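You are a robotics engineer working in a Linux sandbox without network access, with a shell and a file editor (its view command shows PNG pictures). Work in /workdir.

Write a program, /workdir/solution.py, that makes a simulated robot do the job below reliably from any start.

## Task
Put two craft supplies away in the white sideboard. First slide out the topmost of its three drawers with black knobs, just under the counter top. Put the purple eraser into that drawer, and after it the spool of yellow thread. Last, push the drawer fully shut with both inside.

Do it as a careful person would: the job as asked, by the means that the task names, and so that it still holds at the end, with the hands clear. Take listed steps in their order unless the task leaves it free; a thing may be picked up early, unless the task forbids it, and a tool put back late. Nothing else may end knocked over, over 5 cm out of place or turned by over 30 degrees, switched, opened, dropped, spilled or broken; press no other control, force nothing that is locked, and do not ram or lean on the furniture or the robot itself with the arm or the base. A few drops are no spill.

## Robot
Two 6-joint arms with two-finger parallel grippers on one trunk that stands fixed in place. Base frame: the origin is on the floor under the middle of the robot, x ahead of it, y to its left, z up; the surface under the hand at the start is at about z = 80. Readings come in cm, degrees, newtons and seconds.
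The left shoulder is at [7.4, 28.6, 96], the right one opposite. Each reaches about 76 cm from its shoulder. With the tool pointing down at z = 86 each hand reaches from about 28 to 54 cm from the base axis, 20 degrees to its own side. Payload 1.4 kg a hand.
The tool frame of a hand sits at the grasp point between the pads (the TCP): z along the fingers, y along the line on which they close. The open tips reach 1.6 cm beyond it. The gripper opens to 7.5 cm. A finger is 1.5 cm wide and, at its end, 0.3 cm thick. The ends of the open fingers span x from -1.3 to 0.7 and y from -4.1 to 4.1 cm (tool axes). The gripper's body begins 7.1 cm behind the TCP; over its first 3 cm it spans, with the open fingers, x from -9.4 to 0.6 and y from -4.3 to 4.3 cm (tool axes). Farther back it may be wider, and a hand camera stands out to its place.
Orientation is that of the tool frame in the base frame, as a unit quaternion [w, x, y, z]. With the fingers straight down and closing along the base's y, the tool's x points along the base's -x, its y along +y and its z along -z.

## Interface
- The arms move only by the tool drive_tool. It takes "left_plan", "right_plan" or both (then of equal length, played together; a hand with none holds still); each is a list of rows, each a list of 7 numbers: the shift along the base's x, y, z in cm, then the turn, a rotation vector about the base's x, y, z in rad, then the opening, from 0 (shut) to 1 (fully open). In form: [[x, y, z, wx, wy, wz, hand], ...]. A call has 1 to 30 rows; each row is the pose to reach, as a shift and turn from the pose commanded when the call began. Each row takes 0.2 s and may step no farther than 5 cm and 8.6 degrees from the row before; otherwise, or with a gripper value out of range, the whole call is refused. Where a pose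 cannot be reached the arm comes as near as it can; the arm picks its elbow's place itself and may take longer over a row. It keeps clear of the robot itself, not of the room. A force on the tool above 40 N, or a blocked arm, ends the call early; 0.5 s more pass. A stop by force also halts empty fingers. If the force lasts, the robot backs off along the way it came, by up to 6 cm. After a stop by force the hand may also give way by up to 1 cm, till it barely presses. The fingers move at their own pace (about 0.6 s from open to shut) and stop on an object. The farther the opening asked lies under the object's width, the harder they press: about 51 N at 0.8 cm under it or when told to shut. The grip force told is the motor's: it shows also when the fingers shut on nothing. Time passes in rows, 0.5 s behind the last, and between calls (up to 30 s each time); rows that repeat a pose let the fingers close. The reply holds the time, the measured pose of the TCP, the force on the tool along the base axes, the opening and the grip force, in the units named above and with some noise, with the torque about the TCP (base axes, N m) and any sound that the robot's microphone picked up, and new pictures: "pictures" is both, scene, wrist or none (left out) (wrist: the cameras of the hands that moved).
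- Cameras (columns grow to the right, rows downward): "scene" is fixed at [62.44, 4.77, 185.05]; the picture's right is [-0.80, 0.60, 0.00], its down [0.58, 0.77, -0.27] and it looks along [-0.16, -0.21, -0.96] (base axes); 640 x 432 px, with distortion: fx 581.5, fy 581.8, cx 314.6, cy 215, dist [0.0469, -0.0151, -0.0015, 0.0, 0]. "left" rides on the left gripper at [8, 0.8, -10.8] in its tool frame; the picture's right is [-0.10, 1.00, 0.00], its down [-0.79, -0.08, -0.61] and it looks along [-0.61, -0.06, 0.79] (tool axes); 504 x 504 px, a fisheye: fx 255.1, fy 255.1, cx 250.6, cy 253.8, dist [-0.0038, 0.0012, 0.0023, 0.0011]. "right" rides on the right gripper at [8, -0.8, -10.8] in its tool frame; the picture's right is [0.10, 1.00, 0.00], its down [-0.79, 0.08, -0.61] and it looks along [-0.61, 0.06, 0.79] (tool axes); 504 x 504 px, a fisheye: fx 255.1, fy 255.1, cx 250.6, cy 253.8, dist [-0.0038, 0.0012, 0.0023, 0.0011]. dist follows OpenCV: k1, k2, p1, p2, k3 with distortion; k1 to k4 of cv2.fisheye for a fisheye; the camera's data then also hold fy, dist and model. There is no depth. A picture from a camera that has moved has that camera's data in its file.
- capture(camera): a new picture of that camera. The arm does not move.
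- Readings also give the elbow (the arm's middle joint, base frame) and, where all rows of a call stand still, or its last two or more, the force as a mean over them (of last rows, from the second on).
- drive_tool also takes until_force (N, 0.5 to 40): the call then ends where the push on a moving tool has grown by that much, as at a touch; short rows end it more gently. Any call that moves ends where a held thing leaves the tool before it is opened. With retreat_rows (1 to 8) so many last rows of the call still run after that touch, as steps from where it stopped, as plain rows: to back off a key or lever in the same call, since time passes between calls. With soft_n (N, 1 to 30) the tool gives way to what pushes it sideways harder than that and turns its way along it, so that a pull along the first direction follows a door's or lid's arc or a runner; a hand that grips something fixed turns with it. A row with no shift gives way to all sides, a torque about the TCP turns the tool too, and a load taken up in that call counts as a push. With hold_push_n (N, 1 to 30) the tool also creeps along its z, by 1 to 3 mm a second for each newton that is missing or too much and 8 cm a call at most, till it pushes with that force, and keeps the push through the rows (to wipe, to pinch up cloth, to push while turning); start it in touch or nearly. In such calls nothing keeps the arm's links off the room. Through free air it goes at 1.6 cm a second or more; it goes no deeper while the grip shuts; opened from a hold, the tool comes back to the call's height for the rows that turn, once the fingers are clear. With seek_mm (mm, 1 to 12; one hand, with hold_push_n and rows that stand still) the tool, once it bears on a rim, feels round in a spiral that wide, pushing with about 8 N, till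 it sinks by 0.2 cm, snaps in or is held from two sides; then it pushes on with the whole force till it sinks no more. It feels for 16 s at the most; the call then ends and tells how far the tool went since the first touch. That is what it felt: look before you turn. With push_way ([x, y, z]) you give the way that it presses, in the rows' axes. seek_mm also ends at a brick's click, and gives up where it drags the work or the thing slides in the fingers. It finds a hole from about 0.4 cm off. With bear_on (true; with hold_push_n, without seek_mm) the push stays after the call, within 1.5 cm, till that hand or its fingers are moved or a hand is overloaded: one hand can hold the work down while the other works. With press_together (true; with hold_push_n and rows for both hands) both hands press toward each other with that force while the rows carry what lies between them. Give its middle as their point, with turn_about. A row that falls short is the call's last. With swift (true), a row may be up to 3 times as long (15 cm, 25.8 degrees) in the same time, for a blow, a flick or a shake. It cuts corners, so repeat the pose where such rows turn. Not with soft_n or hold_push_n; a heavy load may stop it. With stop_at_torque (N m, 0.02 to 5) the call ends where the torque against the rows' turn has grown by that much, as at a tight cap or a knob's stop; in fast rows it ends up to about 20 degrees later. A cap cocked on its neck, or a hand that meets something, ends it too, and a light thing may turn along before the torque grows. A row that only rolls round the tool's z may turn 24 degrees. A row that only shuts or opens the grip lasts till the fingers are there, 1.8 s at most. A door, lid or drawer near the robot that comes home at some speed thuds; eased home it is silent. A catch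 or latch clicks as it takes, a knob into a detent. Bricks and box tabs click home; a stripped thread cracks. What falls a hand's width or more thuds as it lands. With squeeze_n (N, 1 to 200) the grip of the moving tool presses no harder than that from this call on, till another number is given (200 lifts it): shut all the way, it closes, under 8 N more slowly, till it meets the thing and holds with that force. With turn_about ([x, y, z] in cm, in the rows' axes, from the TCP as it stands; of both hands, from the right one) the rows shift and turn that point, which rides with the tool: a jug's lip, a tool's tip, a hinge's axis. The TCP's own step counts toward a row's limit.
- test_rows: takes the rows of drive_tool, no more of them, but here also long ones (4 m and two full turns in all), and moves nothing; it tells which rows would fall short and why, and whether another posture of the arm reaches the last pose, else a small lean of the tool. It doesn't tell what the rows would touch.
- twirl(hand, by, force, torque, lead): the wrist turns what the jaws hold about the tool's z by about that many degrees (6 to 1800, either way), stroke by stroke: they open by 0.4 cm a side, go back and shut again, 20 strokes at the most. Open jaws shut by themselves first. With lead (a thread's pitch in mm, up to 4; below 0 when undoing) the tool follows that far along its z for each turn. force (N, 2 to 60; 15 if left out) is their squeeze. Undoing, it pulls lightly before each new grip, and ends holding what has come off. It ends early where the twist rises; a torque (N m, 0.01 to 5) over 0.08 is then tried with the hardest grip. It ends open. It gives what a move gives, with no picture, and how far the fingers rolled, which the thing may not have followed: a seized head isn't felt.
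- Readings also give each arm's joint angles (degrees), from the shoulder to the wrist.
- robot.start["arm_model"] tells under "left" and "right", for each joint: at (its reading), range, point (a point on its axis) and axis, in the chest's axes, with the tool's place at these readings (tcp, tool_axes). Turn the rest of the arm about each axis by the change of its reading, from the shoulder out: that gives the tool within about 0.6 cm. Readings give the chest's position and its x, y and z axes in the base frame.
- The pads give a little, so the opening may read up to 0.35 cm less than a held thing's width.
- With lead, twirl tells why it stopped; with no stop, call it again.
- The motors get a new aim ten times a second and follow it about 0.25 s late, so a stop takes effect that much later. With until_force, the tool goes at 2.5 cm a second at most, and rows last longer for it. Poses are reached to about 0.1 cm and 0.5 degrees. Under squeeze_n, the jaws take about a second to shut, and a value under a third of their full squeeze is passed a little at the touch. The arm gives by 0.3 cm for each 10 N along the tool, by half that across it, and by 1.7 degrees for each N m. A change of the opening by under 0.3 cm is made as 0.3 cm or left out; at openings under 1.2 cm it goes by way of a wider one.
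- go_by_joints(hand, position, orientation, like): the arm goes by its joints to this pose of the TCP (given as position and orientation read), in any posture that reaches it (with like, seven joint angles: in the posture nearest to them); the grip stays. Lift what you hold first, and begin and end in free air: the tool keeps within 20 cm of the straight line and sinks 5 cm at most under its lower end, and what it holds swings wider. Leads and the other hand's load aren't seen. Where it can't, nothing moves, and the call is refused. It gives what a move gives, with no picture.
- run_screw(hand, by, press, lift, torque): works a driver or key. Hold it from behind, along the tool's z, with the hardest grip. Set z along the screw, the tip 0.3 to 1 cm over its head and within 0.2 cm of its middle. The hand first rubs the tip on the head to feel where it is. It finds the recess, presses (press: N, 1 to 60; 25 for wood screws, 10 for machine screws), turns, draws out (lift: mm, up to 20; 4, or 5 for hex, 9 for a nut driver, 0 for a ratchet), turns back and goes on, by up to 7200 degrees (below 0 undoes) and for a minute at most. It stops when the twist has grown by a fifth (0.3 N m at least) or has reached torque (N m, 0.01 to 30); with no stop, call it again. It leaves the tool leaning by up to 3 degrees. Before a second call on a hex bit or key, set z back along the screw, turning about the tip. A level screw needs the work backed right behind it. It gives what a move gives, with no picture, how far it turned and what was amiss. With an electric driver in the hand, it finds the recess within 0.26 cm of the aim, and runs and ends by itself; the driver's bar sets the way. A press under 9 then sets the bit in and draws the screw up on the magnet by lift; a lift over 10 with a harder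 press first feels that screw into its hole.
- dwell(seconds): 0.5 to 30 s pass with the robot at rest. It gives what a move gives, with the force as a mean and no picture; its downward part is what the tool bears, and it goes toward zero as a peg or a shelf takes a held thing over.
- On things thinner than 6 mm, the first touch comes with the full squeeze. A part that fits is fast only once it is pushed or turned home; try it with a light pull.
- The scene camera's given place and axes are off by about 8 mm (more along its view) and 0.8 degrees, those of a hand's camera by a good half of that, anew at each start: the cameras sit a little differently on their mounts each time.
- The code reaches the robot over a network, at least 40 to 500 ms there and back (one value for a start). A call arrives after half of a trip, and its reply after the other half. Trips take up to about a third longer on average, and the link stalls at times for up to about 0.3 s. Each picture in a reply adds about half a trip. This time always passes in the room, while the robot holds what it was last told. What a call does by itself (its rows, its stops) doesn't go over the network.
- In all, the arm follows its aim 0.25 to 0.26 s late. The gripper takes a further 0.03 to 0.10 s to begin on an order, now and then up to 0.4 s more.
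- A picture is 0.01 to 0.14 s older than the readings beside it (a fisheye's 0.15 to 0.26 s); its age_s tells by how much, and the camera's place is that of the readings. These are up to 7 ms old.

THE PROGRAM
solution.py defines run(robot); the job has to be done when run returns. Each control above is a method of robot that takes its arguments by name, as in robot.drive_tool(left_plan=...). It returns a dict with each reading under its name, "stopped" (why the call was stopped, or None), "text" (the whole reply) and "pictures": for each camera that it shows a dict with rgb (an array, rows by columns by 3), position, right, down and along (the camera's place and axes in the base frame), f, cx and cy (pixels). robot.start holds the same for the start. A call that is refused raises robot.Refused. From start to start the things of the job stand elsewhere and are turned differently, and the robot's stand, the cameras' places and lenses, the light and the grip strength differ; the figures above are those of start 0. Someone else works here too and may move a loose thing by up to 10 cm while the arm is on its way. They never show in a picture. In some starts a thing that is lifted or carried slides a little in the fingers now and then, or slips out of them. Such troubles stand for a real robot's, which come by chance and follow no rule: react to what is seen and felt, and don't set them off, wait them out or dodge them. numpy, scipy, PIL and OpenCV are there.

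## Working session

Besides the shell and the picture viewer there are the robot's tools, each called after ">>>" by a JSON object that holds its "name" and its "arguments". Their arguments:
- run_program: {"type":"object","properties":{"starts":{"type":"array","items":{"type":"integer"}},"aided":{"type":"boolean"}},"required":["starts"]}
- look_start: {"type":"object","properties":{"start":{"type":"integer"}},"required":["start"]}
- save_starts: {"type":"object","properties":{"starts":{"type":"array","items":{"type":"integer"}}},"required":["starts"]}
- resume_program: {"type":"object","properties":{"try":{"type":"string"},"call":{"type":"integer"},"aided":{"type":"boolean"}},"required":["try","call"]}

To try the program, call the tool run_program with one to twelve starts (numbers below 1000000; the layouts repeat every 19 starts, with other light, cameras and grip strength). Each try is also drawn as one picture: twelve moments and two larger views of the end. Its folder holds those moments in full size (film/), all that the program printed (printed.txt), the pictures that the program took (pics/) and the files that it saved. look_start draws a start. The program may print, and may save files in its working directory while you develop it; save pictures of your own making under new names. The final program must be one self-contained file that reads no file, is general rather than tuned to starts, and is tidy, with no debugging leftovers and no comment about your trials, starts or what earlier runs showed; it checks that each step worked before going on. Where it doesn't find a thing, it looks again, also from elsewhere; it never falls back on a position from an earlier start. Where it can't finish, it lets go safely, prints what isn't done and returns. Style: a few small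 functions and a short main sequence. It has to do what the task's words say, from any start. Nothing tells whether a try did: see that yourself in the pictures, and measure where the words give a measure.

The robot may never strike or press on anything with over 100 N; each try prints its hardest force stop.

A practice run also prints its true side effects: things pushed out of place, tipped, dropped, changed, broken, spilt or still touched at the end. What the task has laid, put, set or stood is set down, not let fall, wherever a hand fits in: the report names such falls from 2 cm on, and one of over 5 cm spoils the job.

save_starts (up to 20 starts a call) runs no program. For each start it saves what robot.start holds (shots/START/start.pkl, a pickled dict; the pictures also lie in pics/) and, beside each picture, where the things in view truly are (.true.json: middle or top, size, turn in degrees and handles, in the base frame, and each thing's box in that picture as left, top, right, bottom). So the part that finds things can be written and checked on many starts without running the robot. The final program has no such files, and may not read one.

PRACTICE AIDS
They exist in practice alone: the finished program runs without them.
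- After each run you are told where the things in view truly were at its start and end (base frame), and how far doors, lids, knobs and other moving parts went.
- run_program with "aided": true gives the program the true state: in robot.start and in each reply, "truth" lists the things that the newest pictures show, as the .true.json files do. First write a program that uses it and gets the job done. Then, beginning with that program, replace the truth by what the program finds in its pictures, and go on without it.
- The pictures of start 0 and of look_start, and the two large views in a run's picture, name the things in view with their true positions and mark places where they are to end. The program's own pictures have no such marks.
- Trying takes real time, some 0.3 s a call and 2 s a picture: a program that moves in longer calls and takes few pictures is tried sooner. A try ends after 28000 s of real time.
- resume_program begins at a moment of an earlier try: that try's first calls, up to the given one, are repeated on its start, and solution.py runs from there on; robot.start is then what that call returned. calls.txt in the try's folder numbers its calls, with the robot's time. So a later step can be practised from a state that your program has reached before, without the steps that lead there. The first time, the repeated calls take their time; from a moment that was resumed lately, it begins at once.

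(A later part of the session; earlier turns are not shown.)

View /workdir/tmp/a.png

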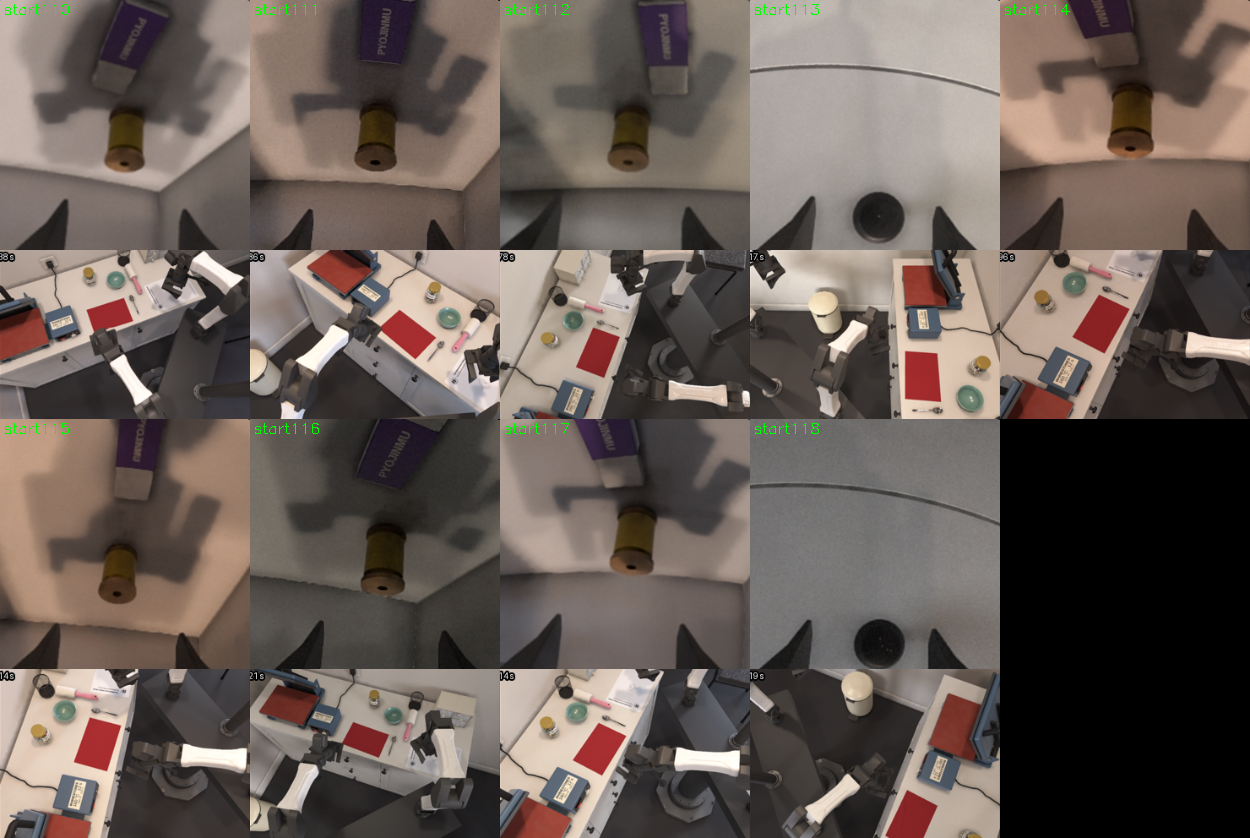

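```bash
cd /workdir && ls runs/025_start113 runs/025_start113/pics runs/025_start118/pics && cat solution.py
```

```text
runs/025_start113:
calls.txt
film
film.png
pics
printed.txt
solution.py

runs/025_start113/pics:
000_left.json
000_left.png
000_right.json
000_right.png
000_scene.json
000_scene.png
006_left.json
006_left.png
009_left.json
009_left.png
019_right.json
019_right.png
022_right.json
022_right.png
029_right.json
029_right.png
039_right.json
039_right.png
044_right.json
044_right.png
048_right.json
048_right.png
050_right.json
050_right.png
052_right.json
052_right.png
092_right.json
092_right.png
097_right.json
097_right.png
102_right.json
102_right.png
105_right.json
105_right.png
107_right.json
107_right.png
110_right.json
110_right.png
146_right.json
146_right.png
153_right.json
153_right.png
155_right.json
155_right.png
164_right.json
164_right.png

runs/025_start118/pics:
000_left.json
000_left.png
000_right.json
000_right.png
000_scene.json
000_scene.png
006_left.json
006_left.png
009_left.json
009_left.png
019_right.json
019_right.png
021_right.json
021_right.png
029_right.json
029_right.png
039_right.json
039_right.png
044_right.json
044_right.png
048_right.json
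048_right.png
050_right.json
050_right.png
052_right.json
052_right.png
097_right.json
097_right.png
102_right.json
102_right.png
107_right.json
107_right.png
110_right.json
110_right.png
112_right.json
112_right.png
115_right.json
115_right.png
155_right.json
155_right.png
162_right.json
162_right.png
164_right.json
164_right.png
173_right.json
173_right.png
"""Slide out the sideboard's top drawer, put the eraser and the spool in, and shut it.

Lengths are in cm, angles in degrees. A pose is a pair (position, Rotation) of the TCP.
"""
import itertools
from collections import namedtuple
from functools import partial

import cv2
import numpy as np
from numpy.linalg import norm
from scipy.optimize import least_squares
from scipy.spatial.distance import cdist
from scipy.spatial.transform import Rotation

UP = np.array([0.0, 0.0, 1.0])

# The sideboard's build: heights over the floor, and axes (out, side, up) from the top drawer's knob.
COUNTER_Z, RAIL_Z, KNOB_Z, FLOOR_Z = 80.0, 73.0, 66.0, 57.6
KNOBS = np.array([[0, 0, 0], [0, 0, -23.6], [0, 0, -47.2], [0, 26.9, -0.3], [0, -26.9, -0.3]])
KNOB_WIDTH = 3.5
COUNTER_EDGE, DRAWER_FRONT, DRAWER_HALF_WIDTH = -0.5, -5.3, 17.3

# The hand's build, in tool axes: the open fingertips, the corners of fingers, body and camera,
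# and the wrist with its reach from the shoulder.
FULL_OPENING = 7.5
TIP_CORNERS = np.array([[0.7, -3.9, 1.6], [0.7, 3.9, 1.6]])
HAND = np.array([[x, side * y, z] for side in (-1, 1) for x, y, z in [
    (0.7, 3.3, 1.6), (-1.3, 3.3, 1.6), (0.7, 3.8, -1), (-1.8, 3.8, -1),
    (0.6, 6.2, -7), (-9.4, 4.3, -7), (-4.4, 6.2, -8), (-12, 3, -17),
    (9.5, 2.5, -9.5), (9.5, 2.5, -12.5), (9.5, 0, -9.5), (9.5, 0, -12.5)]])
WRIST, WRIST_REACH = np.array([-4.4, 0, -24.0]), 51.0

PULL = 27
PICK_OPENING = 6.0
TRAVEL_Z = 94.0


class Unfinished(Exception):
    """A step could not be done."""


# ---------------------------------------------------------------- shapes and colours
# A shape gives the points that make up its outline for an eye, both in the shape's own axes.
# A colour gives, for each pixel, how pure and how strong it is there.

def rings(*radii_and_heights):
    angles = np.linspace(0, 2 * np.pi, 24, endpoint=False)
    return np.vstack([np.c_[r * np.cos(angles), r * np.sin(angles), np.full(24, h)]
                      for r, h in radii_and_heights])


def knob_head(eye):
    return rings((KNOB_WIDTH / 2, 0), (1.3, 0.4), (1.3, -0.4))[:, ::-1]


def sleeve(width, height, eye):
    """The eraser's paper sleeve, open at the ends: its top face, and what its sides add."""
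    return np.array([[x * reach, y * width, z] for x in (-0.5, 0.5) for y in (-0.5, 0.5)
                     for reach, z in ((3.62, height), (1.81, 0.2))])


def thread(eye):
    """The thread that the nearer flange leaves in sight, with z along the spool from its middle."""
    x, y, _ = rings((1.18, 0))[np.arange(-6, 7)].T
    hidden = (np.sqrt(1.5 ** 2 - y ** 2) - x) * abs(eye[2]) / norm(eye[:2])
    ends = [np.full(len(x), -1.7), np.maximum(1.7 - hidden, -1.7)]
    return turn(bearing(eye)).apply(np.vstack([np.c_[x, y, z * np.sign(eye[2])] for z in ends]))


def upright_spool(eye):
    return thread(eye - 2.2 * UP) + 2.2 * UP


def lying_spool(eye):
    return thread((eye - 1.4 * UP)[::-1])[:, ::-1] + 1.4 * UP


def purple(r, g, b):
    return np.where((r > 1.05 * g) & (b > 0.8 * r), (b - g) / (b + g + 10), 0), b - g


def yellow(r, g, b):
    return np.where((r > g) & (g > 0.48 * r), (g - 1.5 * b) / (g + b + 10), 0), g - b


# One way a thing can rest: the shape of its coloured part (x along its length), the room that
# the whole may take around that part, and the height of the fingertips in the grip.
Rest = namedtuple("Rest", "shape length width height grip_height")
Thing = namedtuple("Thing", "name colour rests")
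Place = namedtuple("Place", "position yaw rest in_drawer")

ERASER = Thing("eraser", purple, [Rest(partial(sleeve, 2.2, 1.2), 8.4, 2.2, 1.2, 0.55),
                                  Rest(partial(sleeve, 1.2, 2.2), 8.4, 1.2, 2.2, 1.0)])
SPOOL = Thing("spool", yellow, [Rest(upright_spool, 2.7, 2.7, 4.4, 1.6),
                                Rest(lying_spool, 4.4, 2.6, 2.8, 0.7)])


def is_round(rest):
    return rest.length == rest.width


# ---------------------------------------------------------------- geometry

def turn(yaw):
    return Rotation.from_euler("z", yaw, degrees=True)


def bearing(vector):
    return np.degrees(np.arctan2(vector[1], vector[0]))


def attitude(heading, tilt, lean=0):
    """Fingers down, then tipped forward by tilt and sideways by lean, facing heading."""
    return Rotation.from_euler("ZXY", [heading, lean, 180 - tilt], degrees=True)


def at_height(position, z):
    return np.array([position[0], position[1], z])


class Sideboard:
    """Where the sideboard stands: its top knob when shut and as it is now, and its facing."""

    def __init__(self, knob, yaw):
        self.knob, self.handle, self.yaw = knob, knob, yaw
        self.roll, self.opened, self.contents = 0, False, []

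    @property
    def out(self):
        return turn(self.yaw).apply([1, 0, 0])

    @property
    def pulled(self):
        return (self.handle - self.knob) @ self.out

    def point(self, out, side, z):
        return at_height(self.knob, z) + turn(self.yaw).apply([out, side, 0])

    def local(self, points):
        return turn(-self.yaw).apply(points - at_height(self.knob, 0))

    def room(self, points):
        """The least distance of the points from the open drawer's rim; below 0 outside it."""
        out, side, z = np.atleast_2d(self.local(points)).T
        return np.min([np.maximum(out - COUNTER_EDGE, z - COUNTER_Z),
                       np.maximum(self.pulled + DRAWER_FRONT - out, z - COUNTER_Z),
                       np.maximum(DRAWER_HALF_WIDTH - abs(side), z - RAIL_Z)])

    def may_lie(self, position, eye):
        """Whether a thing at this position on the counter or the drawer's floor can be seen."""
        out, side, z = self.local(position)
        if z > RAIL_Z:
            return -35 < out < COUNTER_EDGE + 3 and abs(side) < 42
        sight = position + (eye - position) * min(1, (COUNTER_Z + 3 - z) / (eye[2] - z))
        return (self.local(sight)[0] > COUNTER_EDGE + 1 and out < self.pulled
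                and abs(side) < DRAWER_HALF_WIDTH + 4)


# ---------------------------------------------------------------- cameras

def lens(picture):
    return np.array([[picture["f"], 0, picture["cx"]], [0, picture["fy"], picture["cy"]], [0, 0, 1.0]])


def axes(picture):
    return np.c_[picture["right"], picture["down"], picture["along"]]


def project(picture, points):
    seen = ((points - picture["position"]) @ axes(picture)).reshape(-1, 1, 3)
    model = cv2.fisheye if picture["model"] == "fisheye" else cv2
    pixels, _ = model.projectPoints(seen, np.zeros(3), np.zeros(3), lens(picture), picture["dist"])
    return pixels.reshape(-1, 2)


def on_level(picture, pixel, z):
    """Where the pixel's line of sight comes down to the height z, or None."""
    model = cv2.fisheye if picture["model"] == "fisheye" else cv2
    flat = model.undistortPoints(np.float64(pixel).reshape(1, 1, 2), lens(picture), picture["dist"])
    ray = axes(picture) @ np.append(flat, 1)
    drop = z - picture["position"][2]
    return picture["position"] + ray * drop / ray[2] if drop < 0 and ray[2] < -0.1 else None


def adjusted(picture, change):
    """The picture with its camera shifted and turned along the camera's own axes."""
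    old = axes(picture)
    right, down, along = (old @ Rotation.from_rotvec(change[3:], degrees=True).as_matrix()).T
    return dict(picture, position=picture["position"] + old @ change[:3],
                right=right, down=down, along=along)


def brightness(picture):
    return cv2.GaussianBlur(picture["rgb"].astype(np.float32), (0, 0), 0.8).max(axis=2)


def contours(mask):
    found, _ = cv2.findContours(mask.astype(np.uint8), cv2.RETR_EXTERNAL, cv2.CHAIN_APPROX_NONE)
    return [c.reshape(-1, 2) for c in found]


def fingertip(bright, expected):
    """The pixel of the dark fingertip that points up near the expected one, or None."""
    corner = np.int32(expected) - 30
    window = bright[corner[1]:corner[1] + 66, corner[0]:corner[0] + 60]
    dark, light = np.percentile(window, [3, 65])
    if light < 1.7 * dark:
        return None
    finger = max(contours(window < dark + 0.35 * (light - dark)), key=cv2.contourArea)
    top = finger[finger[:, 1] <= finger[:, 1].min() + 2]
    if top[:, 1].min() < 3 or finger[:, 1].max() < 65 or np.ptp(top[:, 0]) > 10:
        return None
    return corner + [top[:, 0].mean(), top[:, 1].min() - 0.5]


def mount_error(picture, bright, tips):
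    """How the hand's camera sits off its given place, told by the fingertips; None if unseen."""
    seen = [fingertip(bright, pixel) for pixel in project(picture, tips)]
    if any(pixel is None for pixel in seen):
        return None
    fit = least_squares(lambda change: np.append(
        project(adjusted(picture, change), tips) - seen, change / 0.5), np.zeros(6))
    return fit.x if fit.cost < 15 else None


# ---------------------------------------------------------------- seeing

WAYS = rings((1, 0))[:, :2]


def outline(pixels):
    """How far the pixels reach in each direction of the picture."""
    return (pixels @ WAYS.T).max(axis=0)


def fit_shape(picture, seen, shape, guess, yaws, slack):
    """Position, yaw and relative misfit of the shape whose outline matches the seen one."""
    def misfit(v):
        points = shape(turn(-v[3]).apply(picture["position"] - v[:3]))
        shown = outline(project(picture, turn(v[3]).apply(points) + v[:3]))
        return np.r_[(shown - seen) / 2.5, (v[:3] - guess) / slack, (v[3] - yaw) / yaw_slack]

    yaw_slack = 2 if len(yaws) == 1 else 200
    fits = []
    for yaw in yaws:
        fits.append(least_squares(misfit, np.append(guess, yaw), x_scale=[1, 1, 1, 30], max_nfev=20))
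    best = min(fits, key=lambda fit: fit.cost)
    radius = seen.mean()
    return best.x[:3], best.x[3], 2.5 * np.sqrt(2 * best.cost / len(seen)) / (radius + 5)


def dark_spots(picture, level=0.55):
    """Middles and outlines of the roundish spots that are darker than this part of their ground."""
    bright = brightness(picture)
    ground = cv2.morphologyEx(bright, cv2.MORPH_CLOSE, np.ones((71, 71), np.uint8))
    spots = []
    for edge in contours(bright < level * ground):
        middle, radius = cv2.minEnclosingCircle(edge)
        if 3 < radius < 40 and cv2.contourArea(edge) > 0.45 * np.pi * radius ** 2:
            spots.append((np.array(middle), outline(edge) + 0.3))
    return spots


def see_sideboard(picture):
    """The sideboard, from the pattern of its knobs; None unless four match on a front in view."""
    spots = np.array([middle for middle, _ in dark_spots(picture)])
    level = [p for p in (on_level(picture, spot, KNOB_Z) for spot in spots) if p is not None]

    def offsets(v):
        knobs = turn(v[2]).apply(KNOBS) + [v[0], v[1], KNOB_Z]
        gaps = project(adjusted(picture, v[3:]), knobs)[:, None] - spots
        return gaps[range(len(KNOBS)), norm(gaps, axis=2).argmin(axis=1)]

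    def misfit(v):
        return np.r_[offsets(v).ravel() / 2, v[3:6] / 0.8, v[6:] / 2.5]

    fits = []
    for top, door in itertools.permutations(level, 2):
        if abs(norm(door - top) - KNOBS[3, 1]) < 9:
            out = np.cross(UP, door - top)
            yaw = bearing(out * np.sign(out @ (picture["position"] - top)))
            fits.append(least_squares(misfit, np.r_[top[:2], yaw, np.zeros(6)],
                                      loss="cauchy", f_scale=2, max_nfev=40))
    for fit in sorted(fits, key=lambda fit: fit.cost):
        board = Sideboard(at_height(fit.x, KNOB_Z), fit.x[2])
        matched = norm(offsets(fit.x), axis=1) < 4
        out, side, _ = board.local(picture["position"])
        if matched[0] and matched.sum() >= 4 and out > 0.7 * abs(side):
            return board
    return None


def see_knob(picture, expected, yaw):
    """The middle of the knob's head near the expected place, from a close picture, or None."""
    for level in (0.55, 0.47, 0.4):
        fits = [fit_shape(picture, seen, knob_head, expected, [yaw], 5)
                for _, seen in dark_spots(picture, level)]
        for position, _, misfit in sorted(fits, key=lambda fit: fit[2]):
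            if misfit < 0.075 and norm(position - expected) < 8:
                return position
    return None


def coloured_spots(picture, colour):
    """Middles and outlines of the spots of a colour, whatever the cast of the light."""
    rgb = cv2.GaussianBlur(picture["rgb"].astype(np.float32), (0, 0), 0.8)
    high, low = rgb.max(axis=2), rgb.min(axis=2)
    pale = rgb[(low > 0.6 * high) & (high < 250) & (high >= min(np.median(high), 120))]
    white = np.median(pale, axis=0) if len(pale) > 100 else np.ones(3)
    purity, strength = colour(*np.moveaxis(rgb * white.mean() / white, 2, 0))
    core = (purity > 0.16) & (strength > 10)
    core = cv2.morphologyEx(core.astype(np.uint8), cv2.MORPH_OPEN, np.ones((2, 2), np.uint8))
    core = cv2.morphologyEx(core, cv2.MORPH_CLOSE, np.ones((5, 5), np.uint8))
    spots = []
    for edge in contours(core):
        if cv2.contourArea(edge) > 25:
            near = cv2.fillConvexPoly(np.zeros_like(core), cv2.convexHull(edge), 1)
            level = np.median(strength[near & core > 0])
            near = cv2.dilate(near, np.ones((5, 5), np.uint8)) > 0
            pixels = np.argwhere(near & (strength > 0.45 * level))[:, ::-1]
            spots.append((pixels.mean(axis=0), outline(pixels) + 0.3))
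    return spots


def see_thing(picture, thing, board):
    """The place of the thing on the counter or in the open drawer, or None."""
    best, least = None, 0.13
    for middle, seen in coloured_spots(picture, thing.colour):
        for z, rest in itertools.product((COUNTER_Z, FLOOR_Z), thing.rests):
< truncated lines 434-531 >
...erything, drawn in as far as its reach demands."""
        position = at_height(self.position, max(TRAVEL_Z, self.position[2]))
        inward = at_height(self.shoulder - position, 0)
        while self.stretch(position, self.rotation) < 1.5 and norm(position - self.shoulder) > 30:
            position = position + inward / norm(inward)
        self.drive(position)

    def withdraw(self):
        """Let go, back away along the fingers, and rise."""
        if self.opening == 0 and self.read("opening") > 0.8:
            self.set_opening(min(FULL_OPENING, self.read("opening") + 1.5))
        self.drive(self.position - 6 * self.rotation.apply(UP))
        self.opening = FULL_OPENING
        self.rise()

    def park(self):
        self.rise()
        self.move((np.array([25, 1.4 * self.shoulder[1], 100]), attitude(0, 0)))

    def look(self):
        """A picture from the hand's camera, with the camera's place trued on the open fingertips."""
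        picture = self.robot.capture(camera=self.hand)["pictures"][self.hand]
        if self.read("opening") > FULL_OPENING - 0.15:
            self.brightest = np.maximum(self.brightest, brightness(picture))
            tips = self.rotation.apply(TIP_CORNERS) + self.position
            error = mount_error(picture, self.brightest, tips)
            self.mount = self.mount if error is None else error
        return adjusted(picture, self.mount)


# ---------------------------------------------------------------- the drawer

def find_sideboard(arm):
    """Look for the sideboard from one place after another, till two views agree on it."""
    found = []
    for radius, heading in itertools.product((32, 26), (-25, -42, -10, -58, 8)):
        position = at_height(arm.shoulder, TRAVEL_Z + 2) + turn(heading).apply([radius, 0, 0])
        pose = position, attitude(heading, 35)
        if arm.can_follow([pose]):
            arm.move(pose)
            board = see_sideboard(arm.look())
            for other in found if board else []:
                if norm(board.knob - other.knob) < 5 and board.out @ other.out > 0.99:
                    return Sideboard((board.knob + other.knob) / 2, bearing(board.out + other.out))
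            found += [board] if board else []
    raise Unfinished("the sideboard's knobs were not found")


def at_knob(board, handle, back=0.0, up=0.0):
    """The pose at the knob: nearly level under the counter's edge, steeper farther out."""
    tilt = np.interp(board.local(handle)[0], (0, PULL), (64, 47))
    roll = Rotation.from_rotvec(board.roll * board.out, degrees=True)
    return handle + (back + 0.7) * board.out + up * UP, roll * attitude(board.yaw + 180, tilt)


def way_to_knob(board, handle):
    """Poses that lead from above, clear of the counter's edge, to just in front of the knob."""
    front, rotation = at_knob(board, handle, 9 if board.local(handle)[0] < 7 else 2.5, 7)
    return [(at_height(front, TRAVEL_Z - 2), attitude(board.yaw + 180, 35)),
            (front, rotation), at_knob(board, handle, 2.5, 1)]


def plan_pull(board, arms):
    """The arm with the most reach for the pull, and the pull's length; sets the hand's roll."""
    for length, arm, board.roll in itertools.product(range(PULL, 20, -2), arms, (0, 27)):
        near, far = board.knob - 2 * board.out, board.knob + (length + 1) * board.out
        pull = [at_knob(board, near), at_knob(board, far)]
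        poses = way_to_knob(board, board.knob) + pull + way_to_knob(board, far)[::-1]
        if arm.stretch(*pull[0]) > 0 and arm.can_follow(poses):
            return arm, length
    raise Unfinished("the drawer's knob is out of reach")


def spot_knob(arm, board):
    """Correct the knob's place by a close look; tell whether it was seen."""
    seen = see_knob(arm.look(), board.handle, board.yaw)
    board.handle = board.handle if seen is None else seen
    return seen is not None


def grip_knob(arm, board):
    arm.move(way_to_knob(board, board.handle)[0])
    for stage, step in ((1, 2.0), (2, 1.2)):
        arm.move(way_to_knob(board, board.handle)[stage], step=step)
        if not spot_knob(arm, board):
            raise Unfinished("the knob was not seen")
    arm.settle(*at_knob(board, board.handle))
    arm.set_opening(0)
    if not arm.holds(KNOB_WIDTH):
        raise Unfinished("the knob was missed")


def leave_knob(arm, board):
    """Let go and back away; tell whether the knob was seen on the way."""
    arm.set_opening(FULL_OPENING)
    *away, near = way_to_knob(board, board.handle)
    arm.move(near)
    seen = spot_knob(arm, board)
    arm.move(*away[::-1])
    return seen


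def slide_drawer(arm, board, to, **options):
    """Move the held knob till the drawer is so far out."""
    start, shift = arm.position, (to - board.pulled) * board.out
    arm.drive(start + shift, at_knob(board, board.handle + shift)[1], **options)
    board.handle = board.handle + arm.position - start
    if not arm.holds(KNOB_WIDTH):
        raise Unfinished("the knob slipped")


def open_drawer(arm, board, length):
    """Pull the top drawer out, and see that it has come."""
    grip_knob(arm, board)
    if not board.opened:
        board.knob, board.opened = board.handle, True
    for _ in range(2):
        if board.pulled < length - 3:
            slide_drawer(arm, board, length, step=1.0, soft_n=6)
    if not leave_knob(arm, board) or board.pulled < length - 5:
        raise Unfinished("the drawer did not come out")
    board.yaw = bearing(board.handle - board.knob)


def shut_drawer(arm, board):
    """Ease the drawer in, press it till its catch takes, and see that its knob is back."""
    grip_knob(arm, board)
    slide_drawer(arm, board, min(board.pulled, 3.5), step=0.9, soft_n=6)
    for force in (13, 20, 26, 32):
        if "click" not in arm.reply["text"]:
            slide_drawer(arm, board, -2.5, step=0.25, until_force=force)
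    if not leave_knob(arm, board) or board.pulled > 0.5:
        raise Unfinished("the drawer did not go home")


# ---------------------------------------------------------------- the things

def views(arm, board, *first):
    """Pictures of the given places, then of the counter and the open drawer from other sides."""
    def facing(target):
        heading = bearing(target - arm.shoulder)
        return at_height(target, TRAVEL_Z) - turn(heading).apply([12, 0, 0]), attitude(heading, 30)

    usual = [board.point(out, side, 0) for out, side in ((-10, 6), (9, -5), (-12, 26), (-22, 12))]
    under_counter = board.point(19, 9, TRAVEL_Z), attitude(board.yaw + 205, 33)
    for pose in [*map(facing, [*first, *usual]), under_counter]:
        arm.rise()
        if arm.can_follow([pose]):
            arm.move(pose)
            yield arm.look()
    arm.park()
    yield arm.robot.capture(camera="scene")["pictures"]["scene"]


def find_thing(board, thing, pictures):
    """The place of the thing, and the places of the other things that are in its way."""
    for picture in pictures:
        place = see_thing(picture, thing, board)
        if place:
            other = see_thing(picture, SPOOL if thing is ERASER else ERASER, board)
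            return place, board.contents + ([other] if other and not other.in_drawer else [])
    raise Unfinished(f"the {thing.name} was not found")


def way_to_thing(base, rest, rotation):
    """Poses that lead from above to the grip, the last one, of a thing that rests at base."""
    tips = rotation.apply(HAND[HAND[:, 2] > 1])
    ground = base - at_height(0.3 * tips.mean(axis=0), tips[:, 2].min())
    near, along = ground + 3.5 * UP, rotation.apply(UP)
    if base[2] < RAIL_Z:
        way = [at_height(ground, COUNTER_Z + 7), near + 5 * UP]
    else:
        way = [near - 10 * along, near - 5 * along]
    return [(position, rotation) for position in way + [near, ground + rest.grip_height * UP]]


def distance(points, place):
    """The least distance of the points from the thing at this place, taken as a rounded body."""
    _, length, width, height, _ = place.rest
    core = [[x * (length - width), 0, z * (height - width / 2)]
            for x in np.linspace(-0.5, 0.5, 5) for z in (0, 0.5, 1)]
    return cdist(points, turn(place.yaw).apply(core) + place.position).min() - width / 2


def awkwardness(arm, board, base, rest, rotation, others):
    """What speaks against this grip of a thing at base: little room, little reach left."""
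    poses = way_to_thing(base, rest, rotation)
    hand = rotation.apply(HAND) + poses[-1][0]
    room = board.room(hand) if base[2] < RAIL_Z else 9
    for other in others:
        room = min(room, distance(hand, other) - 1, distance([base], other) - 1.5)
    stretch = min(arm.stretch(*pose) for pose in poses)
    if room < -0.5 or stretch < 0:
        return np.inf
    return max(0, 3.5 - room) ** 2 + max(0, 2.5 - stretch) ** 2


def drawer_spots(arm, board, rest, tilt, lean, others):
    """The cost of each spot where a thing can be set down, and the way there; best first."""
    middle = (COUNTER_EDGE + board.pulled + DRAWER_FRONT) / 2
    spots = []
    for out, side, swing in itertools.product((0, -2.5, 2.5), range(-12, 7, 2), (0, -15, 15, 30)):
        base = board.point(middle + out, side, FLOOR_Z)
        rotation = attitude(board.yaw - 90 + swing, tilt, lean)
        cost = awkwardness(arm, board, base, rest, rotation, others)
        cost += abs(swing) / 60 + abs(out) / 10 - side / (20 if board.contents else 2)
        spots.append((cost, way_to_thing(base, rest, rotation)))
    return sorted(spots, key=lambda spot: spot[0])


def plan_carry(arm, board, place, others):
    """The hand's rotation for the grip, and the poses that take the thing into the drawer."""
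    if is_round(place.rest):
        ahead = bearing(place.position - arm.shoulder)
        headings = [(ahead + swing, abs(swing) / 30) for swing in range(-90, 91, 15)]
    else:
        headings = [(place.yaw + flip + skew, (skew / 10) ** 2)
                    for flip in (0, 180) for skew in range(-30, 31, 10)]
    plans = []
    for tilt, lean in itertools.product((12, 20, 27, 33, 39, 45), (0, -8, 8)):
        spots = drawer_spots(arm, board, place.rest, tilt, lean, others)[:3]
        for heading, cost in headings:
            rotation = attitude(heading, tilt, lean)
            cost += awkwardness(arm, board, place.position, place.rest, rotation, others)
            cost += abs(lean) / 2 + abs(tilt - 25) / 12
            plans += [(cost + more, rotation, way) for more, way in spots if cost + more < np.inf]
    for _, rotation, way_down in sorted(plans, key=lambda plan: plan[0])[:60]:
        way_in = way_to_thing(place.position, place.rest, rotation)
        if arm.can_follow(way_in + [way_in[1], way_down[0], way_down[-1]]):
            return rotation, way_down
    raise Unfinished("it lies out of reach")


def close_in(arm, board, thing, place, rotation):
    """Come down over the thing under fresh looks; returns the pose of the grip."""
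    for stage in (0, 1, 2):
        arm.move(way_to_thing(place.position, place.rest, rotation)[stage])
        seen = see_thing(arm.look(), thing, board)
        if not seen or seen.rest is not place.rest or norm((seen.position - place.position)[:2]) > 2.5:
            raise Unfinished(f"the {thing.name} was no longer in its place")
        if not is_round(seen.rest):
            rotation = turn((seen.yaw - place.yaw + 90) % 180 - 90) * rotation
        place = seen
    return way_to_thing(place.position, place.rest, rotation)[-1]


def grip_thing(arm, rest, grip, rotation):
    """Lower the fingers around the thing, narrowing them as they go, and shut them.

    Fingers that travel far while they touch the cloth would pinch it up with the thing.
    """
    arm.opening = PICK_OPENING
    arm.move((grip + 1.8 * UP, rotation), step=1.0)
    for play, above in ((1.9, 0.6), (0.9, 0.0)):
        arm.set_opening(rest.width + play)
        arm.lower(grip[2] + above)
    arm.set_opening(0)
    if not arm.holds(rest.width):
        raise Unfinished("the fingers did not get hold of it")


def carry(arm, poses, width):
    """Take the held thing through the poses; tell whether it got there."""
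    return not any(arm.drive(*pose) or not arm.holds(width) for pose in poses)


def move_thing(arm, board, thing, place, others):
    """Take the thing over the counter into the drawer, and lower it till it rests."""
    rotation, (above, _, near, _) = plan_carry(arm, board, place, others)
    grip_thing(arm, place.rest, *close_in(arm, board, thing, place, rotation))
    alone = all(other.in_drawer for other in others)
    lifted = arm.position + (4.5 if alone else 8.5) * UP, arm.rotation
    edge = board.point(-3, np.clip(board.local(place.position)[1], -8, 8), lifted[0][2]), above[1]
    if not carry(arm, [lifted, edge, above, near], place.rest.width) and arm.holds(place.rest.width):
        carry(arm, [(at_height(arm.position, above[0][2]), arm.rotation), lifted], place.rest.width)
    if not arm.holds(place.rest.width):
        raise Unfinished(f"the {thing.name} slipped")
    arm.lower(FLOOR_Z - 3)
    arm.set_opening(place.rest.width + 2)
    arm.move((arm.position + 8 * UP, arm.rotation))
    arm.set_opening(FULL_OPENING)


def stow(arm, board, thing):
    """Put the thing into the open drawer, and see that it is there."""
    rough, _ = find_thing(board, thing, views(arm, board))
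    place, others = find_thing(board, thing, views(arm, board, rough.position))
    if not place.in_drawer:
        move_thing(arm, board, thing, place, others)
        place, _ = find_thing(board, thing, itertools.chain([arm.look()], views(arm, board)))
    if not place.in_drawer:
        raise Unfinished(f"the {thing.name} did not get into the drawer")
    board.contents.append(place)


# ---------------------------------------------------------------- the job

def persist(step, arm, *arguments, tries=4):
    """Repeat a step till its own checks pass; after a failure the hand lets go and draws back."""
    for _ in range(tries):
        try:
            return step(arm, *arguments)
        except (Unfinished, arm.robot.Refused) as trouble:
            print(f"{step.__name__}: {trouble}")
            arm.withdraw()
    raise Unfinished(f"{step.__name__} failed {tries} times")


def run(robot):
    left, right = Arm(robot, "left"), Arm(robot, "right")
    to_do = ["open the drawer", "put the eraser in", "put the spool in", "shut the drawer"]
    try:
        right.park()
        board = persist(find_sideboard, left, tries=2)
        left.park()
        puller, length = plan_pull(board, (left, right))
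        persist(open_drawer, puller, board, length)
        to_do.pop(0)
        left.park()
        for thing in (ERASER, SPOOL):
            persist(stow, right, board, thing, tries=8)
            to_do.pop(0)
        right.park()
        persist(shut_drawer, puller, board)
        to_do.pop(0)
    except (Unfinished, robot.Refused) as trouble:
        print(f"Not done: {', '.join(to_do)} ({trouble})")
```

```bash
cd /workdir && python -c "
import cv2,numpy as np
a=cv2.imread('runs/025_start113/pics/146_right.png');b=cv2.imread('runs/025_start118/pics/155_right.png')
cv2.imwrite('tmp/b.png',np.hstack([a,b]))"; for d in runs/024_* runs/025_*; do cmp -s $d/solution.py solution.py && s=same || s=DIFF; echo $d $s "printed: $(wc -c < $d/printed.txt)"; done
```

```text
runs/024_start100 same printed: 0
runs/024_start101 same printed: 0
runs/024_start102 same printed: 0
runs/024_start103 same printed: 0
runs/024_start104 same printed: 0
runs/024_start105 same printed: 0
runs/024_start106 same printed: 0
runs/024_start107 same printed: 0
runs/024_start108 same printed: 0
runs/024_start109 same printed: 0
runs/025_start110 same printed: 0
runs/025_start111 same printed: 0
runs/025_start112 same printed: 0
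runs/025_start113 same printed: 0
runs/025_start114 same printed: 0
runs/025_start115 same printed: 0
runs/025_start116 same printed: 0
runs/025_start117 same printed: 0
runs/025_start118 same printed: 0
```

View /workdir/tmp/b.png

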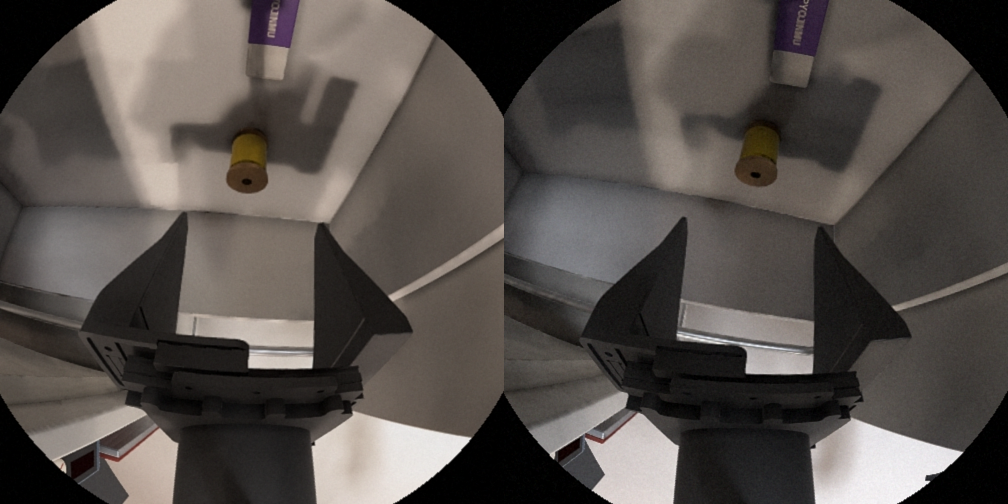

